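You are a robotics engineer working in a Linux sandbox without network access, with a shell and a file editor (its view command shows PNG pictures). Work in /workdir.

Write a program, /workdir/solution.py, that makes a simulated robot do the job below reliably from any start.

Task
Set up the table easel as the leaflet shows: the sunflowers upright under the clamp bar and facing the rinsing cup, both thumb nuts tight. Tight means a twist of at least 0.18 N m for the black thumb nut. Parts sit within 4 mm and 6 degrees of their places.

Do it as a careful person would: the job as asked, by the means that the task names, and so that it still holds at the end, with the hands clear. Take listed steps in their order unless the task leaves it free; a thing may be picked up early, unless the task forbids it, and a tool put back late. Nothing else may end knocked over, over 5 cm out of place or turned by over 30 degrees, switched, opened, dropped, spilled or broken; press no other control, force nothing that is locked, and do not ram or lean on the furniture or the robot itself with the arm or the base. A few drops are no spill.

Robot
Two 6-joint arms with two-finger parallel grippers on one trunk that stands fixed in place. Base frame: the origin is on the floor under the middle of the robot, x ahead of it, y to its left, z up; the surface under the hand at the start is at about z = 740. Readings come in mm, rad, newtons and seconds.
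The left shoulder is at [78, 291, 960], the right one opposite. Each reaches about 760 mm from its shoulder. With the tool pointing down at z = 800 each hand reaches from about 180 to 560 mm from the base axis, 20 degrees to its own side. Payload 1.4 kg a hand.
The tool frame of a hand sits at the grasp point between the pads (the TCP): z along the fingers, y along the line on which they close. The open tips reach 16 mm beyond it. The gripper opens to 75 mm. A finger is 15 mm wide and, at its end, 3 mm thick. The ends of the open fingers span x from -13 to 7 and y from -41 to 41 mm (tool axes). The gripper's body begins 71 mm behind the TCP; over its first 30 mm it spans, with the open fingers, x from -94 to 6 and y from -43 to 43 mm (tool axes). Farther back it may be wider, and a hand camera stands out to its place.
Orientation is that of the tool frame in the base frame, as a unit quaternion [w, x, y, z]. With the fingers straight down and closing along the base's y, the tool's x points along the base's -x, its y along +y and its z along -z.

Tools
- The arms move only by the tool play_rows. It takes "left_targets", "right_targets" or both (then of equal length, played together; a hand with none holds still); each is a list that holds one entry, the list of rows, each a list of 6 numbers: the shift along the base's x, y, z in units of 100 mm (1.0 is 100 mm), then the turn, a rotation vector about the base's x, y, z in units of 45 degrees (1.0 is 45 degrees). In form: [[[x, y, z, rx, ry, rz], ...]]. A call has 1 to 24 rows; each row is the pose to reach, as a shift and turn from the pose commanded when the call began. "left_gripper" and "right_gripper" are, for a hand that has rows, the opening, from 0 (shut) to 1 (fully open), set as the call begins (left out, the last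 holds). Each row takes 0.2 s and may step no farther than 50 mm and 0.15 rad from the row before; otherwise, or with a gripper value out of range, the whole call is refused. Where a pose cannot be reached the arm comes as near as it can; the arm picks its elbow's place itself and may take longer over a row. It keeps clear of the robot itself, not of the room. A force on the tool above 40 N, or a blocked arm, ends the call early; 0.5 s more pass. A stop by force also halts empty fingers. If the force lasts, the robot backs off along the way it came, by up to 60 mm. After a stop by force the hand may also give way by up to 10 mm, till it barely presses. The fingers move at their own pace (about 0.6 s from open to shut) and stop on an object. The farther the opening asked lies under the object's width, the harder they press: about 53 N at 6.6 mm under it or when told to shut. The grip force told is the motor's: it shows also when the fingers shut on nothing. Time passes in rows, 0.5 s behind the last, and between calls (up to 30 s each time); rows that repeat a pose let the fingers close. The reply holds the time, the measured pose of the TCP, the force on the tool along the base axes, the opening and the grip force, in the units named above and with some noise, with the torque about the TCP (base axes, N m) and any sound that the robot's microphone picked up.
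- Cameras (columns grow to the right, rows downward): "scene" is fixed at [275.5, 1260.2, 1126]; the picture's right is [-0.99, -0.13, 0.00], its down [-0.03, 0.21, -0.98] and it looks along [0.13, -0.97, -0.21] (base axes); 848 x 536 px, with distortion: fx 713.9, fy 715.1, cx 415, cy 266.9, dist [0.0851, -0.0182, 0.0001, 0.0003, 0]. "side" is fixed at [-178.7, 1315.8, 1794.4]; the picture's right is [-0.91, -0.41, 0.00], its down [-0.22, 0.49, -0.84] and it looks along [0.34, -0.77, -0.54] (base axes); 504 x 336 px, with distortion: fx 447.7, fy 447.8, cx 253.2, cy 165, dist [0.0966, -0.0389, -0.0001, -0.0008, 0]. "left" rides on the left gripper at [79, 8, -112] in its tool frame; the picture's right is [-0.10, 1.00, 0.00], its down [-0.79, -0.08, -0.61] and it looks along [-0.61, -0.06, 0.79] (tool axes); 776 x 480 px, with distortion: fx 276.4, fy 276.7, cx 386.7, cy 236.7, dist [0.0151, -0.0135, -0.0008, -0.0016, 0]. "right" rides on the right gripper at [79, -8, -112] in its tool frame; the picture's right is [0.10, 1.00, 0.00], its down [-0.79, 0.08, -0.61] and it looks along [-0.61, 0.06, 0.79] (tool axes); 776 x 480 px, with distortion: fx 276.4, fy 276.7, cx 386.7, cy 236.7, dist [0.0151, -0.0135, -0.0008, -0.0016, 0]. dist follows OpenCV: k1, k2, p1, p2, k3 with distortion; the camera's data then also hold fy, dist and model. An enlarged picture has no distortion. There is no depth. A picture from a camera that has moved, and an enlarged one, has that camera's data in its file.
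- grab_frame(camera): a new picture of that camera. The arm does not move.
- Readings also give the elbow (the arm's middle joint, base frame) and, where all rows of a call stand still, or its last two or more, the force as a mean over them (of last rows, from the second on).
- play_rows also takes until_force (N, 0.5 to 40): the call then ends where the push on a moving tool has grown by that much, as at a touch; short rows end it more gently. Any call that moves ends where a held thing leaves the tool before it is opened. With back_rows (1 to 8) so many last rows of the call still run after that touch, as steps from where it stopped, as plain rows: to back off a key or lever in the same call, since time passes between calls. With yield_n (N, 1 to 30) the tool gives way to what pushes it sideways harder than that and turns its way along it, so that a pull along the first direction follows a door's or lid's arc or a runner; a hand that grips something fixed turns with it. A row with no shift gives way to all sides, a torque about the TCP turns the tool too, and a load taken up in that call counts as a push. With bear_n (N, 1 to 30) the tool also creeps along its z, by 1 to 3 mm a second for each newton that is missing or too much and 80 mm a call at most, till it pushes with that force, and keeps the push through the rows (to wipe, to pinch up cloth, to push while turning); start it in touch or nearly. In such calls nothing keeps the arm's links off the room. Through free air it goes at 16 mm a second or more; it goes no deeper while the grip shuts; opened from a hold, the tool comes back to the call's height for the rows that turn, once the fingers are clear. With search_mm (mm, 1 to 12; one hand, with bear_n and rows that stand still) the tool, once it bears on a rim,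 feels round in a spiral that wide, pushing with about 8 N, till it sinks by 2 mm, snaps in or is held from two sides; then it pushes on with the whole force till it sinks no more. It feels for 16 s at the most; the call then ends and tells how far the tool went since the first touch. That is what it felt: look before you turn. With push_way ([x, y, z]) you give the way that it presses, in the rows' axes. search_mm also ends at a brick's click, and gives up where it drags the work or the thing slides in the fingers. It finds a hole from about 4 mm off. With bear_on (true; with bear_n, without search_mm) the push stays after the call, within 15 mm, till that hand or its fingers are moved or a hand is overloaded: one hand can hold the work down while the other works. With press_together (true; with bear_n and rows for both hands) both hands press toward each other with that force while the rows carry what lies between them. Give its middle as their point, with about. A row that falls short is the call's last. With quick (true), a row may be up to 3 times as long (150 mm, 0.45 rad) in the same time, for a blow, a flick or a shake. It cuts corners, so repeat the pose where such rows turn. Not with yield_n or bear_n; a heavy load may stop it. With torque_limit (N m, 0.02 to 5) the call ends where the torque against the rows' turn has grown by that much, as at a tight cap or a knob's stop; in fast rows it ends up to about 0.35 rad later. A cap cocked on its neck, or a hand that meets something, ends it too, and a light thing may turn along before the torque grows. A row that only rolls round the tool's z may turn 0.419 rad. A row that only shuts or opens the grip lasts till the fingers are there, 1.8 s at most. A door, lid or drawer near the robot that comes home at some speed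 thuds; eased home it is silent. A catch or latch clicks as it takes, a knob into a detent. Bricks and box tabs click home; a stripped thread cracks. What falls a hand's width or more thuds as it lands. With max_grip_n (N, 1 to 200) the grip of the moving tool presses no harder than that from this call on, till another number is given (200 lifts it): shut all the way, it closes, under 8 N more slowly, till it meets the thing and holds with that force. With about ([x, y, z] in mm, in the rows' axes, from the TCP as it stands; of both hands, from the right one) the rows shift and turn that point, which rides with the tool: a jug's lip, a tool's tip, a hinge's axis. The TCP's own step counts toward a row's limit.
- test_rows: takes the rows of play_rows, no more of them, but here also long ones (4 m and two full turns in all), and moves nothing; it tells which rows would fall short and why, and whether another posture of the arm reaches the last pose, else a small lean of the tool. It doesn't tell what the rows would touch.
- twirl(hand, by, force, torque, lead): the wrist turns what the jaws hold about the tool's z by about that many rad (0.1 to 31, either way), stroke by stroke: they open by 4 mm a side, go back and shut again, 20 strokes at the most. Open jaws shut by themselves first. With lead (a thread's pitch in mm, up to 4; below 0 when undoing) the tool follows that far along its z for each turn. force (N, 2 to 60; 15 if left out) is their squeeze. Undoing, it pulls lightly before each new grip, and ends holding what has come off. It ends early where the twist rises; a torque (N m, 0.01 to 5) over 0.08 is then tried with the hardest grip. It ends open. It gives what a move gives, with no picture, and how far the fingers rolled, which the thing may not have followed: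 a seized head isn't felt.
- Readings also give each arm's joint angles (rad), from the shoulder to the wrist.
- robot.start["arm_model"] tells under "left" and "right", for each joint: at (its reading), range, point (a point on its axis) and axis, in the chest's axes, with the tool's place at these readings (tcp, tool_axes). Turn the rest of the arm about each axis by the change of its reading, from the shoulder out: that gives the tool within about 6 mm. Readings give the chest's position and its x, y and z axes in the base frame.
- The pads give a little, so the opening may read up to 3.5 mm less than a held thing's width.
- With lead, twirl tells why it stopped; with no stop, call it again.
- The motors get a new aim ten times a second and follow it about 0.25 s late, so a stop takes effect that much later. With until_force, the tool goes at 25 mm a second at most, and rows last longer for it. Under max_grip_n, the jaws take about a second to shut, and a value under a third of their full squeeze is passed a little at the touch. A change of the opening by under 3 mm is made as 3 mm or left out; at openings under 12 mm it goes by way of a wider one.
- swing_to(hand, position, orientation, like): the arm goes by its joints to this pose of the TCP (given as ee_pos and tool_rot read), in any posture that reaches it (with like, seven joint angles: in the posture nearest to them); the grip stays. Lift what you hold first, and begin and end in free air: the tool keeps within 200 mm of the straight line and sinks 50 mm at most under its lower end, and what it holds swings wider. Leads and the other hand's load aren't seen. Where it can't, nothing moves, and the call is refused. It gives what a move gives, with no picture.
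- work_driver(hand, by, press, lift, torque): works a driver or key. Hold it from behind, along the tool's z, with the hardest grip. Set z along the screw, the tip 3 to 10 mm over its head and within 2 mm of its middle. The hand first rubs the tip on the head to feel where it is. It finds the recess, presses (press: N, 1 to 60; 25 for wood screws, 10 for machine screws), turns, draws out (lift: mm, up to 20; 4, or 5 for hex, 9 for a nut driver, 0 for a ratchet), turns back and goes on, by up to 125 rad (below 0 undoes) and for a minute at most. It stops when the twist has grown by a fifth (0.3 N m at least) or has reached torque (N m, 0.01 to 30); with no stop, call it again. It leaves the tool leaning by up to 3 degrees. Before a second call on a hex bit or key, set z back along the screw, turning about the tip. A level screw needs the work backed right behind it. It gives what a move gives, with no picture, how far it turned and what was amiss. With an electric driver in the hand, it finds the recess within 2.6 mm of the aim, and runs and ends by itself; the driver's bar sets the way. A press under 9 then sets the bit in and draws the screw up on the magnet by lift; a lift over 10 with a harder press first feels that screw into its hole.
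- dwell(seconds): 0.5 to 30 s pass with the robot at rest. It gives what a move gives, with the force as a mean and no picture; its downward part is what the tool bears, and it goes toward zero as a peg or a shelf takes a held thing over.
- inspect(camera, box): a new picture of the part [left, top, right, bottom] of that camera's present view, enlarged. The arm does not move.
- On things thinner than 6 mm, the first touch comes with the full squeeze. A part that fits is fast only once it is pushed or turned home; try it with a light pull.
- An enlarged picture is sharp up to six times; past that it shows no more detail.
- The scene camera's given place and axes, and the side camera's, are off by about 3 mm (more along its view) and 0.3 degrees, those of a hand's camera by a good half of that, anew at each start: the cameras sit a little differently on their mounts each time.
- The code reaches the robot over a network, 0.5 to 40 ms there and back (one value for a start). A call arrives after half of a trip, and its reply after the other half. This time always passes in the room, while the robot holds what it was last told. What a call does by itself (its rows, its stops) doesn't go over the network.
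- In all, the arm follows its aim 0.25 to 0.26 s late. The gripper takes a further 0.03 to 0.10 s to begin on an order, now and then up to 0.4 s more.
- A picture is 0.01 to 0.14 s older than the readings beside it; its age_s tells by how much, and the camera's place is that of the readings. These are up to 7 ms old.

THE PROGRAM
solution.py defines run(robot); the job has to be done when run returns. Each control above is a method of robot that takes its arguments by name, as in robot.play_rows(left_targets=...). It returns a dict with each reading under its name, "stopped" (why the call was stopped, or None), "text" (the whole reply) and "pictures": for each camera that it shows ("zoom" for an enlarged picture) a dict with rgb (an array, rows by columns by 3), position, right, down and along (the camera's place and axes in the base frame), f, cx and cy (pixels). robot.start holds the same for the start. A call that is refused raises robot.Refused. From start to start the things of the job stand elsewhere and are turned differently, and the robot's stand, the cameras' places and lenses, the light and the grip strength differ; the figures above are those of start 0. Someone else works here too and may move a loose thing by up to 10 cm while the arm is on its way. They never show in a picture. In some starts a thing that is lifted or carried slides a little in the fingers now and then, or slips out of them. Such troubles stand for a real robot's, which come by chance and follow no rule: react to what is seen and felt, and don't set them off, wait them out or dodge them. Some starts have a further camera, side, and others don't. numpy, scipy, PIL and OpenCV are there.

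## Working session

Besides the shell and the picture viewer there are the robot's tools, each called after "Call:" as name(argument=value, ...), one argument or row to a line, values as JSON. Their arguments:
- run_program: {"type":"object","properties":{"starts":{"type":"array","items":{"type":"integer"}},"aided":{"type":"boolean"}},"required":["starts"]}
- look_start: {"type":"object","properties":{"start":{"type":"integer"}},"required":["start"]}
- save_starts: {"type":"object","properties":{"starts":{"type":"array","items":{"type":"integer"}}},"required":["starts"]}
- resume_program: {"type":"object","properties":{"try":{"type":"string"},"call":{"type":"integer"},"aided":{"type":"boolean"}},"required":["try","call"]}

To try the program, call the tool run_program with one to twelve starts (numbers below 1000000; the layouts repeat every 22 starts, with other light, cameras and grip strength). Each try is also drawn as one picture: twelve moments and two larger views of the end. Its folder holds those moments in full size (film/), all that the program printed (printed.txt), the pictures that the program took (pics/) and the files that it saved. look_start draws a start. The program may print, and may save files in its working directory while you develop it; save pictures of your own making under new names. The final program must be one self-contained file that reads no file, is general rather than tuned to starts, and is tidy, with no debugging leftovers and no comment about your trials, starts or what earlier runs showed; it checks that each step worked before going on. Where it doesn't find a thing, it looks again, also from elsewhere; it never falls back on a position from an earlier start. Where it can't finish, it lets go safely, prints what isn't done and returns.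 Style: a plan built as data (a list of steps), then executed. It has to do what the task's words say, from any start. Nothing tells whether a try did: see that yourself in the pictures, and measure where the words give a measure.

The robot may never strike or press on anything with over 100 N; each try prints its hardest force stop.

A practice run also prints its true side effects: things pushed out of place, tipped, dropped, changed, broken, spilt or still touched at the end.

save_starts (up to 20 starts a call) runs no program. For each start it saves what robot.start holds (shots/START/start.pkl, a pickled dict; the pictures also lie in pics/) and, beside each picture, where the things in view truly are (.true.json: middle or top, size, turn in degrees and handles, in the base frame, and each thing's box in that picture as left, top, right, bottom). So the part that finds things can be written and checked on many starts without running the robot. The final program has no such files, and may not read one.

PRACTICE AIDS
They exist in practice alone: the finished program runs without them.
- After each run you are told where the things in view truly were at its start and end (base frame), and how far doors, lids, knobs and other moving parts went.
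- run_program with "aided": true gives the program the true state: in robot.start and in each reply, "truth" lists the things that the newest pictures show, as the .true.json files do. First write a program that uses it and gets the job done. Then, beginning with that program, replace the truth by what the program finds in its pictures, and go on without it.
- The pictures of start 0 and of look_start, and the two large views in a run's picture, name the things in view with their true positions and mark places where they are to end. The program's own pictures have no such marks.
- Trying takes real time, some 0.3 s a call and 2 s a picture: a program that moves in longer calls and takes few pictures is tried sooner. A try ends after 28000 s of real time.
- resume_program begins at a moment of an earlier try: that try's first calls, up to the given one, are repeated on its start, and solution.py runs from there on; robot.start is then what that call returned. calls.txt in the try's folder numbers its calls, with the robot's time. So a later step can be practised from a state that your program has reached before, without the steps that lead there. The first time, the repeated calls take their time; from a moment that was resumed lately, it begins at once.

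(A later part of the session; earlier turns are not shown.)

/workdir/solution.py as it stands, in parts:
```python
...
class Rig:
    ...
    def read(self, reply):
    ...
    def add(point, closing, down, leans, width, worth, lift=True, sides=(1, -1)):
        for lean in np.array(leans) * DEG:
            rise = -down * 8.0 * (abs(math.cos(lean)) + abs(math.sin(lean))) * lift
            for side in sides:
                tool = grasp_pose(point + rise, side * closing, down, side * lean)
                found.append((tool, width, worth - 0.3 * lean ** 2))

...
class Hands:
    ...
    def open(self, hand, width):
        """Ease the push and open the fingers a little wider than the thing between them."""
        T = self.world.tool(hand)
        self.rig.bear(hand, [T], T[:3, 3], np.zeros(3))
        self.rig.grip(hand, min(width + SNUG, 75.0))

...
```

```bash
cd /workdir; python3 - <<'E'
import ast, re, collections
src = open('solution.py').read(); tree = ast.parse(src)
names = collections.Counter(re.findall(r'[A-Za-z_][A-Za-z_0-9]*', src))
defs = set()
for n in ast.walk(tree):
    if isinstance(n, (ast.FunctionDef, ast.ClassDef)): defs.add(n.name)
for n in tree.body:
    if isinstance(n, ast.Assign):
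        for t in n.targets:
            defs |= {x.id for x in ast.walk(t) if isinstance(x, ast.Name)}
print('unused:', [d for d in defs if names[d] < 2])
print([l for l in src.split('\n') if '#' in l and not l.startswith('# ---')])
E
sed -n 175,560p solution.py
```

```text
unused: ['__len__', 'run']
["# The frames of the foot and the bars sit midway between the two posts, with the easel's front toward -y.", '# The arms stay out of the room to either side of the table.', "# An arm's errors: joint offsets, their slopes, passing errors, base shift and tilt, camera shift and tilt.", '    # The arms', "    # Frames: a hand's name, a part, or None for the room", '    # Changing what is known', '    # Pictures', '# The turns in which each kind rests on the table: as it is laid out, and then after a fall.', '# How the flat wooden parts are taken across their length: the middle and width of the grip, the height of the', '# fingertips, the places along the length, and the distance from the middle that costs one point of worth.', 'LIFT, HOVER = 40.0, 14.0                           # mm over the table, and over the opening that a part goes into', 'GAPE, SNUG = 20.0, 14.0                            # mm wider than a part that the fingers open, and so at the easel', 'NOTCH, FIRST_STROKE, GOOD_STROKE = 15 * DEG, 4, 7  # strokes on a nut are counted in notches', "SKIM = 3.0                                         # mm that a fingertip stays over the table or a part's top", 'NONE, UPRIGHT_BONUS = -np.inf, 2.0                 # scores are 0 at best, and NONE where there is no way', 'ASKEW = 5.0  # mm off the line to its place, at which a part is not in its opening but beside it', '    # Through free air', '    # Taking and letting go', '    # Fitting a part', '    # Finding', '    # Steps',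 '    # When something goes wrong']
        planes = ConvexHull(self.corners).equations
        _, first = np.unique(np.round(planes, 4) + 0.0, axis=0, return_index=True)
        self.normals, self.offsets = planes[first, :3], planes[first, 3]
        self.middle = (self.corners.min(0) + self.corners.max(0)) / 2
        self.radius = np.linalg.norm(self.corners - self.middle, axis=1).max()

    def distance(self, P):
        return (P @ self.normals.T + self.offsets).max(-1)

    def skin(self, spacing):
        """Points spread over the surface, corners included."""
        points = [self.corners]
        for a, b, c in self.corners[ConvexHull(self.corners).simplices]:
            n = int(2 * max(np.linalg.norm(b - a), np.linalg.norm(c - a), np.linalg.norm(c - b)) / spacing) + 1
            u, v = np.divmod(np.arange((n + 1) ** 2), n + 1)
            points.append((a + np.outer(u, b - a) / n + np.outer(v, c - a) / n)[u + v <= n])
        points = np.vstack(points)
        first = np.unique(np.round(points / spacing), axis=0, return_index=True)[1]
        return np.unique(np.vstack([self.corners, points[first]]), axis=0)

    def hides(self, eye, P, grow):
        """Which of the points P lie behind this body, grown by so much, as seen from eye."""
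        start = self.normals @ eye + self.offsets - grow
        slope = (P - eye) @ self.normals.T
        slope[np.abs(slope) < 1e-9] = 1e-9
        t = -start / slope
        enter = np.where(slope < 0, t, 0.0).max(1)
        leave = np.where(slope > 0, t, 1.0).min(1)
        return np.maximum(enter, 0.0) < np.minimum(leave, 1.0)


def cuboid(lo, hi):
    return Solid([[x, y, z] for x in (lo[0], hi[0]) for y in (lo[1], hi[1]) for z in (lo[2], hi[2])])


def drum(radius, z0, z1, x=0.0, y=0.0):
    a = np.arange(12) * math.pi / 6
    return Solid([[x + radius * math.cos(t), y + radius * math.sin(t), z] for t in a for z in (z0, z1)])


class Shape:
    """A part as points along its edges (for pictures) and convex bodies (for hiding and clearance)."""

    def __init__(self, wood_below=-np.inf):
        self.wood_below, self.solids, self.rounds, self.rows = wood_below, [], [], []

    def line(self, a, b, n1, n2, kind):
        inward = BEVEL * (n1 + n2) if kind == OUTER else 0.0
        a, b = np.array(a, float) - inward, np.array(b, float) - inward
        length = np.linalg.norm(b - a)
        count = int(np.clip(length / 2.0, 5, 40))
        for s in np.linspace(1.5 / length, 1 - 1.5 / length, count):
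            self.rows.append(np.r_[a + s * (b - a), unit(b - a), n1, n2, kind, self.edge_count()])
        self.rows[-1][-1] += 0.5

    def edge_count(self):
        return math.ceil(self.rows[-1][-1]) if self.rows else 0

    def box(self, lo, hi, without=None):
        """A block; `without` = (axis, end) leaves out the edges of one face."""
        self.solids.append(cuboid(lo, hi))
        ends, axes = np.array([lo, hi], float), np.eye(3)
        for k in range(3):
            i, j = (k + 1) % 3, (k + 2) % 3
            for u in (0, 1):
                for v in (0, 1):
                    if without in ((i, u), (j, v)):
                        continue
                    a = ends[u, i] * axes[i] + ends[v, j] * axes[j]
                    self.line(a + lo[k] * axes[k], a + hi[k] * axes[k],
                              (2 * u - 1) * axes[i], (2 * v - 1) * axes[j], OUTER)
        return self

    def slot(self, x, y, z, wide, deep, face=1):
        c = [np.array([x + i * wide / 2, y + j * deep / 2, z]) for i, j in ((-1, -1), (1, -1), (1, 1), (-1, 1))]
        for k, wall in enumerate((EY, -EX, -EY, EX)):
            self.line(c[k], c[(k + 1) % 4], face * EZ, wall, RIM)
        return self

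    def ring(self, x, y, z, radius, face=1, kind=RIM):
        count = 4 * int(np.clip(radius, 4, 12))
        for k in range(count):
            a = 2 * math.pi * (k + 0.5) / count
            out = np.array([math.cos(a), math.sin(a), 0.0])
            self.rows.append(np.r_[np.array([x, y, z]) + radius * out, np.cross(EZ, out), face * EZ,
                                   out if kind == OUTER else -out, kind, self.edge_count()])
            if (k + 1) % (count // 4) == 0:
                self.rows[-1][-1] += 0.5
        return self

    def round(self, radius, z0, z1):
        self.solids.append(drum(radius, z0, z1))
        self.rounds.append((radius, z0, z1))
        return self

    def done(self):
        self.rows = np.array(self.rows)
        self.rows[:, -1] = np.floor(self.rows[:, -1])
        corners = np.vstack([s.corners for s in self.solids])
        self.lo, self.hi = corners.min(0), corners.max(0)
        self.middle, self.radius = (self.lo + self.hi) / 2, np.linalg.norm(self.hi - self.lo) / 2
        self.corners = corners
        self.skin = np.vstack([s.skin(11.0) for s in self.solids])
        return self

    def edges(self, eye):
        """Rows (point, tangent, two face normals, kind, edge number) of the edges turned toward eye."""
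        rows, number = [self.rows], self.rows[-1, -1]
        reach, toward = math.hypot(eye[0], eye[1]), math.atan2(eye[1], eye[0])
        for radius, z0, z1 in self.rounds:
            for sign in (-1, 1) if reach > 1.5 * radius else ():
                a = toward + sign * math.acos(radius / reach)
                out, number = np.array([math.cos(a), math.sin(a), 0.0]), number + 1
                front = np.array([math.cos(toward), math.sin(toward), 0.0])
                rows.append([np.r_[radius * out + z * EZ, EZ, front, unit(out - 0.3 * front), OUTER, number]
                             for z in np.linspace(z0 + 1, z1 - 1, int(np.clip((z1 - z0) / 1.5, 4, 16)))])
        rows = np.vstack(rows)
        sight = unit(eye - rows[:, :3])
        f1, f2 = (sight * rows[:, 6:9]).sum(1), (sight * rows[:, 9:12]).sum(1)
        facing = np.where(rows[:, 12] == OUTER, np.maximum(f1, f2), f1)
        keep = facing > 0.08
        return rows[keep], f1[keep], f2[keep]


# The frames of the foot and the bars sit midway between the two posts, with the easel's front toward -y.
POST_X, BEAM_TOP, PLATE_TOP, RECESS_Y = 60.0, 40.0, 18.0, -75.0
SHOULDER, POST_TOP, STUD_TOP = 62.0, 236.0, 258.6
GROOVE_Y = -21.0
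MORTISE, LEDGE_GROOVE, CLAMP_GROOVE, RECESS = 36.0, 14.8, 7.0, 12.0


def build_shapes():
    foot = Shape(np.inf).box((-110, -22, 0), (110, 22, BEAM_TOP)).ring(0, RECESS_Y, PLATE_TOP, 25.0)
    foot.box((-90, -110, 0), (90, -22, PLATE_TOP), (1, 1)).box((-90, 22, 0), (90, 60, PLATE_TOP), (1, 0))
    post = Shape(POST_TOP + 0.1).box((-13, -7, 0), (13, 7, SHOULDER), (2, 1))
    post.box((-9, -7, SHOULDER), (9, 7, POST_TOP), (2, 0))
    post.round(2.7, POST_TOP, STUD_TOP).ring(0, 0, STUD_TOP, 2.5, 1, OUTER)
    ledge = Shape(np.inf).box((-108, -36, 0), (108, 14, 26)).slot(0, GROOVE_Y, 26, 184.2, 16.6)
    clamp = Shape(np.inf).box((-82, -38, 0), (82, 14, 18))
    head = Shape(np.inf).box((-85, -12, 0), (85, 12, 14))
    for s in (-1, 1):
        foot.slot(s * POST_X, 0, BEAM_TOP, 26.8, 14.6)
        ledge.slot(s * POST_X, 0, 26, 19.1, 14.8).slot(s * POST_X, 0, 0, 19.1, 14.8, -1)
        clamp.slot(s * POST_X, 0, 18, 19.1, 14.9).slot(s * POST_X, 0, 0, 19.1, 14.9, -1)
        head.ring(s * POST_X, 0, 14, 3.8).ring(s * POST_X, 0, 0, 3.8, -1)
        post.line((13 * s, -7, SHOULDER), (13 * s, 7, SHOULDER), EZ, s * EX, OUTER)
    cup = Shape().round(24, 0, 50).ring(0, 0, 50, 24, 1, OUTER).ring(0, 0, 0.3, 24, -1, OUTER).ring(0, 0, 50, 22.4)
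    nut = Shape().round(13.8, 5, 13).ring(0, 0, 14, 13.2, 1, OUTER).ring(0, 0, 4.2, 13.2, -1, OUTER)
    nut.ring(0, 0, 14, 2.8).ring(0, 0, 0, 2.8, -1).ring(0, 0, 0, 9, -1)
    nut.solids += [drum(9, 0, 5), drum(13.2, 13, 14)]
    leaflet = Shape()
    leaflet.solids.append(Solid([[x, y, z] for x in (-210, 210) for y, z in ((0, 0), (152, 264), (192, 0))]))
    up, face = unit([0, 152, 262]), unit([0, -262, 152])
    for s in (-1, 1):
        leaflet.line((210 * s, 0, 2), (210 * s, 152, 264), face, s * EX, OUTER)
    leaflet.line((-210, 0, 2), (210, 0, 2), face, -up, OUTER)
    leaflet.line((-210, 152, 264), (210, 152, 264), face, up, OUTER)
    shapes = dict(foot=foot, post=post, ledge=ledge, clamp=clamp, head=head, cup=cup, nut=nut, leaflet=leaflet,
                  canvas=Shape().box((-90, -7.5, 0), (90, 7.5, 130)),
                  block=Shape(np.inf).box((-105, -30, 0), (105, 30, 18)))
    return {kind: shape.done() for kind, shape in shapes.items()}


SHAPES = build_shapes()

# ---------------------------------------------------------------- the robot's own shape

FINGER = [(-9, 0, 16), (7, 0, 16), (-9, 3.5, 16), (7, 3.5, 16), (7, 11, -25), (7, 25, -58), (7, 25, -71),
          (7, 0, -71), (-94, 0, -71), (-94, 12, -71), (-94, 0, -63), (-94, 12, -63)]
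FINGERS = {s: Solid(np.array(FINGER) * (1, s, 1)) for s in (-1, 1)}
FINGER_SKIN = FINGERS[1].skin(9.0)
PALM = [cuboid((-94, -46, -101), (6, 46, -71)), drum(33, -225, -101, x=-44), cuboid((-20, -12, -130), (80, 12, -114)),
        cuboid((72, -20, -140), (104, 20, -108))]
PALM_SKIN = np.vstack([s.skin(18.0) for s in PALM])
PALM_BALLS = np.array([(-20, 0, -85, 55), (-68, 0, -85, 55), (-44, 0, -135, 38), (-44, 0, -195, 40), (30, 0, -122, 22),
                       (60, 0, -122, 20), (88, 0, -124, 24), (-35, 0, -50, 48), (-5, 0, -10, 32)], float)
BALL = Solid(unit([(i, j, k) for i in (-1, 0, 1) for j in (-1, 0, 1) for k in (-1, 0, 1) if i or j or k]))
CHEST = cuboid((-90, -440, 780), (168, 440, 862))
TRUNK = [CHEST, drum(55, 860, 1800), drum(50, 860, 970, 60, 300), drum(50, 860, 970, 60, -300)]
# The arms stay out of the room to either side of the table.
SURROUNDINGS = [cuboid((150, 690, 700), (1200, 1200, 1020)), cuboid((150, -1300, 700), (1200, -800, 1100))]


def hand_skin(opening):
    side = FINGER_SKIN + (0, opening / 2, 0)
    return np.vstack([side, side * (1, -1, 1), PALM_SKIN])


def arm_balls(points, axes):
    """Centres and radii of balls that cover the links from the shoulder to the wrist."""
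    p2, p3, p4, p5 = (points[..., k, :] for k in (1, 2, 3, 4))
    fore = unit(p4 - p3)
    lift = np.cross(fore, axes[..., 1, :])
    centres = [p2 + s * (p3 - p2) for s in (0.0, 0.2, 0.4, 0.6, 0.8, 1.0)]
    centres += [p3 + s * (p4 - p3) + 55 * (1 - s) * lift for s in (0.15, 0.32, 0.49, 0.66, 0.83, 1.0)]
    centres += [p5, p5 + 62 * axes[..., 4, :]]
    return np.stack(centres, -2), np.array([46.0] * 6 + [40.0] * 6 + [38.0, 46.0])


# ---------------------------------------------------------------- pictures

Fit = namedtuple("Fit", "error information pull found expected support")


class View:
    """One picture with its lens; points are given in the camera's axes."""

    def __init__(self, picture):
        axes = np.column_stack([picture["right"], picture["down"], picture["along"]])
        u, _, vt = np.linalg.svd(axes)
        self.given = pose(picture["position"], u @ vt)
        self.f = np.array([picture["f"], picture.get("fy", picture["f"])], float)
        self.centre = np.array([picture["cx"], picture["cy"]], float)
        self.dist = np.asarray(picture.get("dist", np.zeros(5)), float)
        self.rgb = np.ascontiguousarray(picture["rgb"], np.uint8)
        self.size = np.array(self.rgb.shape[1::-1])
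        self.smooth = cv2.GaussianBlur(self.rgb.astype(np.float32), (0, 0), 0.8)

    def project(self, P):
        z = np.maximum(P[..., 2], 1.0)
        x, y = np.clip(P[..., 0] / z, -2.2, 2.2), np.clip(P[..., 1] / z, -2.2, 2.2)
        k1, k2, p1, p2, k3 = self.dist
        r2 = np.minimum(x * x + y * y, 3.6)
        k = 1 + r2 * (k1 + r2 * (k2 + r2 * k3))
        u = x * k + 2 * p1 * x * y + p2 * (r2 + 2 * x * x)
        v = y * k + 2 * p2 * x * y + p1 * (r2 + 2 * y * y)
        return np.stack([u, v], -1) * self.f + self.centre

    def shows(self, P, border=4):
        uv = self.project(P)
        return (P[..., 2] > 15) & (uv > border).all(-1) & (uv < self.size - 1 - border).all(-1)

    def box(self, P):
        """The part of the picture that takes in the points, or None if they lie outside it."""
        if not self.shows(P, -20).any():
            return None
        uv = np.clip(self.project(P[P[:, 2] > 15]), 0, self.size)
        lo, hi = uv.min(0), uv.max(0)
        size = self.size * np.clip(((hi - lo) / self.size).max(), 1 / 6, 1.0)
        corner = np.clip((lo + hi - size) / 2, 0, self.size - size)
        return [int(v) for v in np.r_[corner, corner + size]]

    def enlarged(self, box):
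        """The lens of an enlarged picture of this box, without its pixels."""
        view, zoom = copy.copy(self), self.size[0] / (box[2] - box[0])
        view.f, view.centre = self.f * zoom, (self.centre - box[:2]) * zoom
        return view

    def colours(self, uv):
        uv = uv.astype(np.float32)
        return cv2.remap(self.smooth, uv[..., 0], uv[..., 1], cv2.INTER_LINEAR, borderMode=cv2.BORDER_REPLICATE)


def redness(rgb):
    return np.log((rgb[..., 0] + 6.0) / (rgb[..., 1] + 6.0))


def hidden(eye, P, bodies):
    """Which points lie behind any of the bodies, each given as (solid, pose, margin)."""
    out = np.zeros(len(P), bool)
    if not len(P):
        return out
    sight = unit(P - eye)
    for solid, T, grow in bodies:
        c = apply(T, solid.middle) - eye
        near = (c @ c - (sight @ c) ** 2 < (solid.radius + abs(grow)) ** 2) & ~out
        if near.any():
            back = inv(T)
            out[near] = solid.hides(apply(back, eye), apply(back, P[near]), grow)
    return out


class Edges:
    """The edge points of a part that a picture should show."""

    def __init__(self, view, camera, shape, T, bodies):
        eye = camera[:3, 3]
        rows, f1, f2 = shape.edges(apply(inv(T), eye))
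        W = apply(T, rows[:, :3])
        W[np.abs(W[:, 2] - TABLE) < 0.45, 2] += 0.3
        P = apply(inv(camera), W)
        turn = camera[:3, :3].T @ T[:3, :3]
        uv = view.project(P)
        along = view.project(P + 0.5 * rows[:, 3:6] @ turn.T) - uv
        length = np.linalg.norm(along, axis=1) + 1e-9
        scale = view.f[0] / np.maximum(P[:, 2], 1.0)
        grazing = (rows[:, 12] == OUTER) & (np.minimum(f1, f2) > 0) & (np.minimum(f1, f2) < 0.08)
        keep = view.shows(P) & (length > 0.12 * scale) & ~grazing
        keep[keep] = ~hidden(eye, W[keep], bodies + [(solid, T, -0.6) for solid in shape.solids])
        cells = np.column_stack([rows[:, 13], uv // 4])[keep]
        index = np.flatnonzero(keep)[np.sort(np.unique(cells, axis=0, return_index=True)[1])]
        rows, f1, f2, P = rows[index], f1[index], f2[index], P[index]
        self.view, self.wooden, self.edge = view, rows[:, 2] < shape.wood_below, rows[:, 13].astype(int)
        self.uv, self.along, self.scale = uv[index], along[index] / length[index, None], scale[index]
        self.normal = np.column_stack([self.along[:, 1], -self.along[:, 0]])
        outward = view.project(P + 0.3 * (rows[:, 6:9] + rows[:, 9:12]) @ turn.T) - self.uv
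        self.normal *= np.where((outward * self.normal).sum(1) < 0, -1.0, 1.0)[:, None]
        self.outline = (rows[:, 12] == OUTER) & (np.minimum(f1, f2) < 0)
        self.inner = rows[:, 12] == RIM
        n = self.normal * view.f / P[:, 2:]
        g = np.column_stack([n, -(n * P[:, :2]).sum(1) / P[:, 2]]) @ camera[:3, :3].T
        self.gradient = np.hstack([g, np.cross(W[index] - apply(T, shape.middle), g)])
        self.noise = np.hypot(0.35, 0.17 * self.scale)
        count = np.bincount(self.edge)[self.edge] if len(index) else np.zeros(0)
        self.share = 1.0 / (1.0 + count / 4.0)

    def __len__(self):
        return len(self.uv)

    def nearest(self, reach):
        """For each point and each whole offset across its edge: the offset and worth of the nearest real edge."""
        steps = np.arange(-reach - 4, reach + 5)
        uv = self.uv[:, None] + steps[:, None] * self.normal[:, None]
        rgb = sum(self.view.colours(uv + k * self.along[:, None]) for k in (-2, 0, 2)) / 3
        change = rgb[:, 4:-2] - rgb[:, 2:-4]
        tone = change.mean(-1)
        size = np.sqrt(tone ** 2 + 6.0 * ((change - tone[..., None]) ** 2).mean(-1))
        a, b, c = size[:, :-2], size[:, 1:-1], size[:, 2:]
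        strength = b / (rgb[:, 4:-4].mean(-1) + 25.0)
        worth = (b >= a) & (b > c) & (strength > 0.028) & (b > 0.35 * maximum_filter1d(b, 9, axis=1))
        worth = worth * strength / (strength + 0.05)
        if self.wooden.any():
            red = redness(rgb)
            inside, outside = red[:, 1:-7], red[:, 7:-1]
            wooden = np.where(self.outline[:, None], inside, np.minimum(inside, outside))
            wooden = np.where(self.inner[:, None], np.maximum(inside, outside), wooden)
            worth[self.wooden] *= np.clip((wooden[self.wooden] + 0.02) / 0.12, 0.0, 1.0)
        worth[worth < 0.15] = 0.0
        place = steps[4:-4] + np.clip(0.5 * (a - c) / np.minimum(a - 2 * b + c, -1e-9), -0.5, 0.5)
        index = np.arange(2 * reach + 1)
        below = np.maximum.accumulate(np.where(worth > 0, index, -1000), axis=1)
        above = np.minimum.accumulate(np.where(worth > 0, index, 1000)[:, ::-1], axis=1)[:, ::-1]
        pick = np.clip(np.where(index - below <= above - index, below, above), 0, 2 * reach)
        return np.take_along_axis(place, pick, 1), np.take_along_axis(worth, pick, 1)


def align(view, camera, shape, T, spread, bodies):
    """Fit a part's edges to a picture, from a pose T whose error (about its middle) has covariance `spread`.

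    Returns the pose's error, the information that the picture holds on it, the share and the number of the
    expected edges that were found, and what the found ones and all of them would tell of the pose.
    """
    middle = apply(T, shape.middle)
    stiff = np.linalg.inv(spread + np.diag([1e-4] * 3 + [1e-8] * 3))
    x, around, rng = np.zeros(6), spread, np.random.default_rng(0)
    for stage in range(5):
        edges = Edges(view, camera, shape, shifted(turned(T, x[3:], middle), x[:3]), bodies)
        if len(edges) < 10:
            return None
        G, each = edges.gradient, np.arange(len(edges))
        doubt = np.percentile(np.sqrt(np.maximum(((G @ around) * G).sum(1), 0)), 85)
        reach = int(np.clip(3 * doubt + 3 * edges.noise.max(), 4, 90))
        place, worth = edges.nearest(reach)
        moves = np.zeros((1, 6))
        if doubt > 1.0:
            draws = rng.standard_normal((int(np.clip(14 * doubt, 16, 160)), 6))
            moves = np.vstack([moves, 1.2 * draws @ np.linalg.cholesky(around + 1e-10 * np.eye(6)).T])
        pairs = (G[:, :, None] * G[:, None, :]).reshape(-1, 36)
        for width in (0.5, 0.35, 0.2, 0.1, 0.05, 0.0, 0.0, 0.0) if doubt > 1.0 else (0.0,) * 4:
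            at = moves @ G.T
            column = np.clip(np.rint(at).astype(int) + reach, 0, 2 * reach)
            found, soft = place[each, column], np.maximum(edges.noise, 0.4 * width * doubt)
            agree = worth[each, column] / (1 + ((found - at) / (2.5 * soft)) ** 2) ** 2
            weight = agree * edges.share / soft ** 2
            H, b = (weight @ pairs).reshape(-1, 6, 6), (weight * found) @ G
            moves = np.linalg.solve(H + stiff, (b - stiff @ x)[..., None])[..., 0]
        total = x + moves
        best = np.argmax(agree @ np.sqrt(edges.share) * 1.5 - 0.5 * ((total @ stiff) * total).sum(1))
        pull = b[best] + H[best] @ x
        x, moved = total[best], np.abs(moves[best] @ G.T).max()
        around = spread * (0.15 if moved > 12 and stage < 2 else 0.0) + np.linalg.inv(H[best] + stiff)
        if moved < 0.7:
            break
    hit = (worth[each, column[best]] > 0) & (np.abs(found[best] - at[best]) < 3.0 * edges.noise)
    weights = np.sqrt(edges.share)
    support = (np.array([hit, np.ones(len(hit))]) * edges.share / edges.noise ** 2 @ pairs).reshape(2, 6, 6)
    return Fit(x, H[best], pull, float(hit @ weights / weights.sum()), float(weights.sum()), support)


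# ---------------------------------------------------------------- what is known of the scene

SEEN = 0.62
PIVOT = np.array([400.0, 0.0, 850.0])
PLAY = np.array([0.12, 0.05, 0.02, 0.03, 0.10, 0.06]) * DEG
WOBBLE = np.array([0.07, 0.07, 0.07, 0.16, 0.13, 0.09]) * DEG
# An arm's errors: joint offsets, their slopes, passing errors, base shift and tilt, camera shift and tilt.
```

```bash
cd /workdir; cp solution.py final_048.py; rm -rf src_048; cp -r src src_048; md5sum solution.py final_048.py
```

```text
c823f83ef42ae855c394f96cf1676b68  solution.py
c823f83ef42ae855c394f96cf1676b68  final_048.py
```

Call:
run_program(
  starts=[118,119,120,121,122,123,124,125,126,127,128,130],
)

```text
start 118: the program ran to its end; ended at 1035 s after 828 calls; force stops 0; side effects: none; picture: runs/048_start118/film.png
truly, at the start (base frame, mm): easel foot middle [536.0, -32.0, 760.0], turned 77.0 degrees; easel upright middle [449.0, 125.0, 747.0], turned -90.0 degrees; easel upright middle [445.0, 187.0, 747.0], turned -82.0 degrees; easel ledge middle [339.0, -190.0, 753.0], turned -77.0 degrees; sunflower canvas middle [575.0, -308.0, 811.0], turned -92.0 degrees; dark clamp bar middle [377.0, -444.0, 749.0], turned -59.0 degrees; easel head bar middle [505.0, 453.0, 747.0], turned 29.0 degrees; rinsing cup middle [636.0, 223.0, 765.0], turned 164.0 degrees; black thumb nut middle [432.0, 359.0, 747.0], turned -6.0 degrees; black thumb nut middle [334.0, 322.0, 747.0], turned 107.0 degrees; canvas block middle [575.0, -308.0, 749.0], turned -92.0 degrees
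truly, at the end (base frame, mm): easel foot middle [390.0, 97.0, 760.0], turned 103.0 degrees; easel upright middle [351.0, 149.0, 874.0], turned -78.0 degrees; easel upright middle [377.0, 33.0, 874.0], turned -78.0 degrees; easel ledge middle [375.0, 94.0, 819.0], turned 103.0 degrees; sunflower canvas middle [384.0, 96.0, 883.0], turned 103.0 degrees; dark clamp bar middle [375.0, 94.0, 949.0], turned 103.0 degrees; easel head bar middle [364.0, 91.0, 987.0], turned -76.0 degrees; rinsing cup middle [439.0, 107.0, 771.0], turned 59.0 degrees; black thumb nut middle [351.0, 149.0, 1001.0], turned 25.0 degrees; black thumb nut middle [377.0, 33.0, 1001.0], turned 134.0 degrees; black rim ring middle [370.0, 800.0, 748.0], turned -90.0 degrees
put the second upright into the foot: the left arm has no free way
A thumb nut is drawn tight with 0.30 N m.
A thumb nut is drawn tight with 0.31 N m.
The easel is set up.

start 119: the program ran to its end; ended at 1096 s after 915 calls; force stops 0; side effects: none; picture: runs/048_start119/film.png
truly, at the start (base frame, mm): easel foot middle [556.0, -105.0, 760.0], turned -6.0 degrees; easel upright middle [553.0, 29.0, 747.0], turned -90.0 degrees; easel upright middle [537.0, 90.0, 747.0], turned -91.0 degrees; easel ledge middle [366.0, -391.0, 753.0], turned 79.0 degrees; sunflower canvas middle [632.0, -372.0, 811.0], turned -102.0 degrees; dark clamp bar middle [502.0, -378.0, 749.0], turned -84.0 degrees; easel head bar middle [481.0, 146.0, 747.0], turned -7.0 degrees; rinsing cup middle [745.0, 146.0, 765.0], turned 38.0 degrees; black thumb nut middle [517.0, 256.0, 747.0], turned -117.0 degrees; black thumb nut middle [339.0, -174.0, 747.0], turned 122.0 degrees
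truly, at the end (base frame, mm): easel foot middle [413.0, -13.0, 760.0], turned 87.0 degrees; easel upright middle [393.0, 48.0, 874.0], turned 87.0 degrees; easel upright middle [386.0, -71.0, 874.0], turned -93.0 degrees; easel ledge middle [400.0, -12.0, 819.0], turned 87.0 degrees; sunflower canvas middle [412.0, -11.0, 882.0], turned 87.0 degrees; dark clamp bar middle [402.0, -12.0, 949.0], turned 87.0 degrees; easel head bar middle [390.0, -12.0, 987.0], turned -93.0 degrees; rinsing cup middle [463.0, -15.0, 771.0], turned 36.0 degrees; black thumb nut middle [394.0, 48.0, 1001.0], turned 130.0 degrees; black thumb nut middle [387.0, -71.0, 1001.0], turned 68.0 degrees; black rim ring middle [420.0, 700.0, 748.0], turned -90.0 degrees
A thumb nut is drawn tight with 0.31 N m.
A thumb nut is drawn tight with 0.32 N m.
The easel is set up.

start 120: the program ran to its end; ended at 1165 s after 908 calls; force stops 0; side effects: none; picture: runs/048_start120/film.png
truly, at the start (base frame, mm): easel foot middle [486.0, 19.0, 760.0], turned -170.0 degrees; easel upright middle [422.0, 165.0, 747.0], turned -92.0 degrees; easel upright middle [392.0, 249.0, 747.0], turned -87.0 degrees; easel ledge middle [304.0, -120.0, 753.0], turned 90.0 degrees; sunflower canvas middle [546.0, -279.0, 811.0], turned -102.0 degrees; dark clamp bar middle [436.0, -303.0, 749.0], turned 96.0 degrees; easel head bar middle [305.0, 348.0, 747.0], turned -161.0 degrees; rinsing cup middle [307.0, 454.0, 765.0], turned 100.0 degrees; black thumb nut middle [405.0, 419.0, 747.0], turned 4.0 degrees; black thumb nut middle [538.0, 354.0, 747.0], turned -45.0 degrees; canvas block middle [546.0, -279.0, 749.0], turned -102.0 degrees
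truly, at the end (base frame, mm): easel foot middle [485.0, 19.0, 760.0], turned -171.0 degrees; easel upright middle [430.0, -14.0, 874.0], turned -171.0 degrees; easel upright middle [547.0, 5.0, 874.0], turned -171.0 degrees; easel ledge middle [487.0, 6.0, 819.0], turned -171.0 degrees; sunflower canvas middle [487.0, 18.0, 883.0], turned -171.0 degrees; dark clamp bar middle [487.0, 8.0, 949.0], turned -171.0 degrees; easel head bar middle [488.0, -4.0, 987.0], turned 9.0 degrees; rinsing cup middle [476.0, 69.0, 771.0], turned -49.0 degrees; black thumb nut middle [547.0, 6.0, 1001.0], turned -105.0 degrees; black thumb nut middle [429.0, -13.0, 1001.0], turned -106.0 degrees; black rim ring middle [320.0, 850.0, 748.0], turned -90.0 degrees
A thumb nut is drawn tight with 0.30 N m.
A thumb nut is drawn tight with 0.34 N m.
The easel is set up.

start 121: the program ran to its end; ended at 1093 s after 910 calls; force stops 0; side effects: none; picture: runs/048_start121/film.png
truly, at the start (base frame, mm): easel foot middle [610.0, -94.0, 760.0], turned 105.0 degrees; easel upright middle [567.0, 90.0, 747.0], turned -89.0 degrees; easel upright middle [549.0, 135.0, 747.0], turned -90.0 degrees; easel ledge middle [427.0, -317.0, 753.0], turned -95.0 degrees; sunflower canvas middle [684.0, -417.0, 811.0], turned -120.0 degrees; dark clamp bar middle [528.0, -394.0, 749.0], turned -82.0 degrees; easel head bar middle [551.0, 406.0, 747.0], turned -148.0 degrees; rinsing cup middle [540.0, 293.0, 765.0], turned 170.0 degrees; black thumb nut middle [467.0, 222.0, 747.0], turned 117.0 degrees; black thumb nut middle [410.0, 229.0, 747.0], turned 81.0 degrees; black rim ring middle [470.0, 750.0, 748.0], turned -90.0 degrees
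truly, at the end (base frame, mm): easel foot middle [493.0, -46.0, 760.0], turned 150.0 degrees; easel upright middle [429.0, -38.0, 873.0], turned -30.0 degrees; easel ledge middle [486.0, -58.0, 819.0], turned 150.0 degrees; sunflower canvas middle [490.0, -50.0, 883.0], turned 150.0 degrees; dark clamp bar middle [486.0, -57.0, 949.0], turned 150.0 degrees; easel head bar middle [480.0, -68.0, 987.0], turned 151.0 degrees; rinsing cup middle [517.0, -2.0, 771.0], turned 85.0 degrees; black thumb nut middle [429.0, -38.0, 1001.0], turned 164.0 degrees; black thumb nut middle [532.0, -97.0, 1001.0], turned 59.0 degrees; black rim ring middle [470.0, 750.0, 748.0], turned -90.0 degrees
A thumb nut is drawn tight with 0.33 N m.
tighten the second thumb nut: the nut is not where it was expected
A thumb nut is drawn tight with 0.31 N m.
The easel is set up.

start 122: the program ran to its end; ended at 1059 s after 876 calls; force stops 0; side effects: none; picture: runs/048_start122/film.png
truly, at the start (base frame, mm): easel foot middle [510.0, -119.0, 760.0], turned -120.0 degrees; easel upright middle [494.0, 68.0, 747.0], turned -89.0 degrees; easel upright middle [483.0, 143.0, 747.0], turned -89.0 degrees; easel ledge middle [397.0, -421.0, 753.0], turned -80.0 degrees; sunflower canvas middle [637.0, -415.0, 811.0], turned -78.0 degrees; dark clamp bar middle [530.0, -393.0, 749.0], turned -89.0 degrees; easel head bar middle [519.0, 209.0, 747.0], turned 4.0 degrees; rinsing cup middle [675.0, 223.0, 765.0], turned -152.0 degrees; black thumb nut middle [467.0, 276.0, 747.0], turned -144.0 degrees; black thumb nut middle [373.0, 213.0, 747.0], turned -158.0 degrees; canvas block middle [637.0, -415.0, 749.0], turned -78.0 degrees
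truly, at the end (base frame, mm): easel foot middle [367.0, -7.0, 760.0], turned 90.0 degrees; easel upright middle [343.0, -66.0, 873.0], turned -90.0 degrees; easel upright middle [342.0, 53.0, 873.0], turned -90.0 degrees; easel ledge middle [353.0, -7.0, 819.0], turned 90.0 degrees; sunflower canvas middle [363.0, -6.0, 883.0], turned 90.0 degrees; dark clamp bar middle [355.0, -7.0, 949.0], turned 90.0 degrees; easel head bar middle [342.0, -6.0, 987.0], turned -90.0 degrees; rinsing cup middle [417.0, -7.0, 771.0], turned 90.0 degrees; black thumb nut middle [342.0, 53.0, 1001.0], turned 163.0 degrees; black thumb nut middle [343.0, -66.0, 1001.0], turned -175.0 degrees; black rim ring middle [420.0, 750.0, 748.0], turned -90.0 degrees
A thumb nut is drawn tight with 0.32 N m.
A thumb nut is drawn tight with 0.37 N m.
The easel is set up.

start 123: the program ran to its end; ended at 1056 s after 875 calls; force stops 0; side effects: none; picture: runs/048_start123/film.png
truly, at the start (base frame, mm): easel foot middle [440.0, -172.0, 760.0], turned -106.0 degrees; easel upright middle [416.0, 15.0, 747.0], turned -84.0 degrees; easel upright middle [448.0, 120.0, 747.0], turned -96.0 degrees; easel ledge middle [295.0, -470.0, 753.0], turned 83.0 degrees; sunflower canvas middle [505.0, -478.0, 811.0], turned -93.0 degrees; dark clamp bar middle [397.0, -436.0, 749.0], turned -76.0 degrees; easel head bar middle [491.0, 199.0, 747.0], turned -170.0 degrees; rinsing cup middle [609.0, 11.0, 765.0], turned 79.0 degrees; black thumb nut middle [362.0, 246.0, 747.0], turned -34.0 degrees; black thumb nut middle [257.0, 285.0, 747.0], turned -3.0 degrees; canvas block middle [505.0, -478.0, 749.0], turned -93.0 degrees
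truly, at the end (base frame, mm): easel foot middle [460.0, -209.0, 760.0], turned -37.0 degrees; easel upright middle [522.0, -226.0, 874.0], turned -37.0 degrees; easel upright middle [427.0, -154.0, 874.0], turned -36.0 degrees; easel ledge middle [468.0, -198.0, 819.0], turned -37.0 degrees; sunflower canvas middle [461.0, -207.0, 883.0], turned -37.0 degrees; dark clamp bar middle [467.0, -200.0, 949.0], turned -37.0 degrees; easel head bar middle [474.0, -191.0, 987.0], turned 142.0 degrees; rinsing cup middle [431.0, -249.0, 771.0], turned 104.0 degrees; black thumb nut middle [427.0, -155.0, 1001.0], turned -131.0 degrees; black thumb nut middle [522.0, -226.0, 1001.0], turned -108.0 degrees; black rim ring middle [320.0, 700.0, 748.0], turned -90.0 degrees; canvas block middle [502.0, -478.0, 749.0], turned -93.0 degrees
slide the ledge down the uprights: the right arm stopped: it fell short of its aim
put the head bar on the studs: the right arm stopped: it fell short of its aim
A thumb nut is drawn tight with 0.31 N m.
A thumb nut is drawn tight with 0.34 N m.
The easel is set up.

start 124: the program ran to its end; ended at 1010 s after 837 calls; force stops 0; side effects: none; picture: runs/048_start124/film.png
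truly, at the start (base frame, mm): easel foot middle [405.0, -114.0, 760.0], turned 86.0 degrees; easel upright middle [412.0, 41.0, 747.0], turned -90.0 degrees; easel upright middle [436.0, 147.0, 747.0], turned -90.0 degrees; easel ledge middle [278.0, -404.0, 753.0], turned 81.0 degrees; sunflower canvas middle [608.0, -396.0, 811.0], turned -110.0 degrees; dark clamp bar middle [427.0, -415.0, 749.0], turned -110.0 degrees; easel head bar middle [454.0, 356.0, 747.0], turned 44.0 degrees; rinsing cup middle [314.0, 348.0, 765.0], turned -30.0 degrees; black thumb nut middle [547.0, 233.0, 747.0], turned 130.0 degrees; black thumb nut middle [566.0, -45.0, 747.0], turned -58.0 degrees; leaflet middle [719.0, -56.0, 873.0], turned -89.0 degrees
truly, at the end (base frame, mm): easel foot middle [374.0, -32.0, 760.0], turned 90.0 degrees; easel upright middle [350.0, 28.0, 874.0], turned -90.0 degrees; easel upright middle [349.0, -91.0, 874.0], turned -91.0 degrees; easel ledge middle [360.0, -32.0, 819.0], turned 90.0 degrees; sunflower canvas middle [372.0, -32.0, 883.0], turned 90.0 degrees; dark clamp bar middle [362.0, -32.0, 949.0], turned 90.0 degrees; easel head bar middle [351.0, -32.0, 987.0], turned -89.0 degrees; rinsing cup middle [424.0, -33.0, 771.0], turned -66.0 degrees; black thumb nut middle [351.0, 28.0, 1001.0], turned 79.0 degrees; black thumb nut middle [351.0, -91.0, 1001.0], turned -53.0 degrees; black rim ring middle [320.0, 750.0, 748.0], turned -90.0 degrees
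A thumb nut is drawn tight with 0.32 N m.
A thumb nut is drawn tight with 0.30 N m.
The easel is set up.

start 125: the program ran to its end; ended at 1131 s after 943 calls; force stops 0; side effects: none; picture: runs/048_start125/film.png
truly, at the start (base frame, mm): easel foot middle [463.0, -251.0, 760.0], turned 175.0 degrees; easel upright middle [420.0, -111.0, 747.0], turned -89.0 degrees; easel upright middle [365.0, -60.0, 747.0], turned -90.0 degrees; easel ledge middle [336.0, -541.0, 753.0], turned 80.0 degrees; sunflower canvas middle [488.0, -584.0, 811.0], turned -54.0 degrees; dark clamp bar middle [254.0, -309.0, 749.0], turned 77.0 degrees; easel head bar middle [496.0, 98.0, 747.0], turned 74.0 degrees; rinsing cup middle [236.0, -152.0, 765.0], turned -89.0 degrees; black thumb nut middle [529.0, -63.0, 747.0], turned 13.0 degrees; black thumb nut middle [240.0, 158.0, 747.0], turned -131.0 degrees
truly, at the end (base frame, mm): easel foot middle [418.0, -274.0, 760.0], turned 60.0 degrees; easel upright middle [427.0, -210.0, 874.0], turned -120.0 degrees; easel upright middle [367.0, -314.0, 874.0], turned -120.0 degrees; easel ledge middle [406.0, -267.0, 819.0], turned 60.0 degrees; sunflower canvas middle [417.0, -272.0, 882.0], turned 60.0 degrees; dark clamp bar middle [408.0, -268.0, 948.0], turned 60.0 degrees; easel head bar middle [398.0, -263.0, 987.0], turned 60.0 degrees; rinsing cup middle [461.0, -299.0, 771.0], turned 107.0 degrees; black thumb nut middle [428.0, -211.0, 1001.0], turned 7.0 degrees; black rim ring middle [320.0, 550.0, 748.0], turned -90.0 degrees; canvas block middle [487.0, -584.0, 749.0], turned -54.0 degrees; slotted turntable middle [465.0, 675.0, 760.0], turned -90.0 degrees
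put the first upright into the foot: the post does not go in
A thumb nut is drawn tight with 0.31 N m.
A thumb nut is drawn tight with 0.34 N m.
The easel is set up.

start 126: the program ran to its end; ended at 1055 s after 845 calls; force stops 0; side effects: none; picture: runs/048_start126/film.png
truly, at the start (base frame, mm): easel foot middle [472.0, -86.0, 760.0], turned -99.0 degrees; easel upright middle [341.0, 77.0, 747.0], turned -88.0 degrees; easel upright middle [454.0, 139.0, 747.0], turned -86.0 degrees; easel ledge middle [277.0, -188.0, 753.0], turned -88.0 degrees; sunflower canvas middle [485.0, -357.0, 811.0], turned -101.0 degrees; dark clamp bar middle [322.0, -450.0, 749.0], turned -68.0 degrees; easel head bar middle [294.0, 279.0, 747.0], turned 115.0 degrees; rinsing cup middle [416.0, 326.0, 765.0], turned -120.0 degrees; black thumb nut middle [657.0, 289.0, 747.0], turned 120.0 degrees; black thumb nut middle [572.0, 196.0, 747.0], turned 70.0 degrees; canvas block middle [485.0, -357.0, 749.0], turned -101.0 degrees
truly, at the end (base frame, mm): easel foot middle [437.0, -53.0, 760.0], turned -88.0 degrees; easel upright middle [464.0, -112.0, 873.0], turned -88.0 degrees; easel upright middle [460.0, 7.0, 873.0], turned -88.0 degrees; easel ledge middle [451.0, -53.0, 819.0], turned -88.0 degrees; sunflower canvas middle [439.0, -53.0, 883.0], turned -88.0 degrees; dark clamp bar middle [449.0, -53.0, 949.0], turned -88.0 degrees; easel head bar middle [461.0, -52.0, 987.0], turned 92.0 degrees; rinsing cup middle [387.0, -56.0, 771.0], turned -116.0 degrees; black thumb nut middle [463.0, -112.0, 1001.0], turned 116.0 degrees; black thumb nut middle [459.0, 7.0, 1001.0], turned 52.0 degrees; canvas block middle [483.0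, -357.0, 749.0], turned -102.0 degrees
A thumb nut is drawn tight with 0.33 N m.
A thumb nut is drawn tight with 0.36 N m.
The easel is set up.

start 127: the program ran to its end; ended at 1143 s after 956 calls; force stops 0; side effects: none; picture: runs/048_start127/film.png
truly, at the start (base frame, mm): easel foot middle [492.0, -147.0, 760.0], turned -111.0 degrees; easel upright middle [438.0, 32.0, 747.0], turned -89.0 degrees; easel upright middle [472.0, 128.0, 747.0], turned -68.0 degrees; easel ledge middle [370.0, -417.0, 753.0], turned 52.0 degrees; sunflower canvas middle [531.0, -471.0, 811.0], turned -87.0 degrees; dark clamp bar middle [295.0, -214.0, 749.0], turned -101.0 degrees; easel head bar middle [367.0, 351.0, 747.0], turned 176.0 degrees; rinsing cup middle [642.0, 310.0, 765.0], turned -104.0 degrees; black thumb nut middle [488.0, 265.0, 747.0], turned -29.0 degrees; black thumb nut middle [330.0, -79.0, 747.0], turned -78.0 degrees
truly, at the end (base frame, mm): easel foot middle [472.0, -194.0, 760.0], turned -179.0 degrees; easel upright middle [413.0, -219.0, 873.0], turned -178.0 degrees; easel upright middle [533.0, -217.0, 873.0], turned -178.0 degrees; easel ledge middle [473.0, -207.0, 819.0], turned -179.0 degrees; sunflower canvas middle [472.0, -196.0, 883.0], turned -179.0 degrees; dark clamp bar middle [473.0, -206.0, 949.0], turned -179.0 degrees; easel head bar middle [472.0, -218.0, 987.0], turned -179.0 degrees; rinsing cup middle [471.0, -143.0, 771.0], turned -177.0 degrees; black thumb nut middle [413.0, -219.0, 1001.0], turned -96.0 degrees; black thumb nut middle [533.0, -216.0, 1001.0], turned -126.0 degrees; black rim ring middle [320.0, 700.0, 748.0], turned -90.0 degrees; canvas block middle [530.0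, -471.0, 749.0], turned -87.0 degrees
put the head bar on the studs: the head is not where it was expected
A thumb nut is drawn tight with 0.33 N m.
A thumb nut is drawn tight with 0.32 N m.
The easel is set up.

start 128: the program ran to its end; ended at 1141 s after 1008 calls; force stops 0; side effects: none; picture: runs/048_start128/film.png
truly, at the start (base frame, mm): easel foot middle [551.0, -60.0, 760.0], turned -71.0 degrees; easel upright middle [404.0, 120.0, 747.0], turned -88.0 degrees; easel upright middle [479.0, 189.0, 747.0], turned -95.0 degrees; easel ledge middle [327.0, -175.0, 753.0], turned -73.0 degrees; sunflower canvas middle [575.0, -368.0, 811.0], turned -107.0 degrees; dark clamp bar middle [390.0, -473.0, 749.0], turned 138.0 degrees; easel head bar middle [616.0, 291.0, 747.0], turned 31.0 degrees; rinsing cup middle [465.0, 266.0, 765.0], turned -174.0 degrees; black thumb nut middle [295.0, 350.0, 747.0], turned 28.0 degrees; black thumb nut middle [386.0, 298.0, 747.0], turned -177.0 degrees; canvas block middle [575.0, -368.0, 749.0], turned -107.0 degrees; black rim ring middle [370.0, 800.0, 748.0], turned -90.0 degrees
truly, at the end (base frame, mm): easel foot middle [468.0, -40.0, 760.0], turned -86.0 degrees; easel upright middle [488.0, 21.0, 873.0], turned -86.0 degrees; easel upright middle [496.0, -98.0, 873.0], turned -86.0 degrees; easel ledge middle [482.0, -39.0, 819.0], turned -86.0 degrees; sunflower canvas middle [470.0, -41.0, 883.0], turned -86.0 degrees; dark clamp bar middle [480.0, -39.0, 949.0], turned -86.0 degrees; easel head bar middle [491.0, -38.0, 987.0], turned -87.0 degrees; rinsing cup middle [419.0, -44.0, 771.0], turned -169.0 degrees; black thumb nut middle [495.0, -98.0, 1001.0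], turned -1.0 degrees; black thumb nut middle [488.0, 21.0, 1001.0], turned 103.0 degrees
stand the foot within reach: the foot is not where it was expected
slide the clamp bar onto the canvas: something lies under the clamp
tighten the first thumb nut: the nut does not go on its stud
A thumb nut is drawn tight with 0.32 N m.
A thumb nut is drawn tight with 0.31 N m.
The easel is set up.

start 130: the program ran to its end; ended at 1101 s after 891 calls; force stops 0; side effects: none; picture: runs/048_start130/film.png
truly, at the start (base frame, mm): easel foot middle [401.0, -168.0, 760.0], turned -50.0 degrees; easel upright middle [382.0, 39.0, 747.0], turned -89.0 degrees; easel upright middle [429.0, 109.0, 747.0], turned -92.0 degrees; easel ledge middle [292.0, -480.0, 753.0], turned -87.0 degrees; sunflower canvas middle [462.0, -445.0, 811.0], turned -91.0 degrees; dark clamp bar middle [383.0, -426.0, 749.0], turned -89.0 degrees; easel head bar middle [322.0, 187.0, 747.0], turned -170.0 degrees; rinsing cup middle [389.0, 291.0, 765.0], turned 48.0 degrees; black thumb nut middle [568.0, 194.0, 747.0], turned -29.0 degrees; black thumb nut middle [692.0, 154.0, 747.0], turned 110.0 degrees; black rim ring middle [320.0, 700.0, 748.0], turned -90.0 degrees; canvas block middle [462.0, -445.0, 749.0], turned -91.0 degrees; leaflet middle [659.0, -275.0, 873.0], turned -87.0 degrees
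truly, at the end (base frame, mm): easel foot middle [401.0, -168.0, 760.0], turned -50.0 degrees; easel upright middle [381.0, -106.0, 873.0], turned -49.0 degrees; easel upright middle [459.0, -197.0, 873.0], turned -50.0 degrees; easel ledge middle [412.0, -159.0, 819.0], turned -50.0 degrees; sunflower canvas middle [403.0, -166.0, 883.0], turned -50.0 degrees; dark clamp bar middle [411.0, -160.0, 949.0], turned -50.0 degrees; easel head bar middle [419.0, -152.0, 987.0], turned 130.0 degrees; rinsing cup middle [363.0, -199.0, 771.0], turned 36.0 degrees; black thumb nut middle [381.0, -107.0, 1001.0], turned -84.0 degrees; black thumb nut middle [458.0, -197.0, 1001.0], turned -22.0 degrees; black rim ring middle [320.0, 700.0, 748.0], turned -90.0 degrees; canvas block middle [459.0, -445.0, 749.0], turned -92.0 degrees
A thumb nut is drawn tight with 0.36 N m.
A thumb nut is drawn tight with 0.30 N m.
The easel is set up.
```

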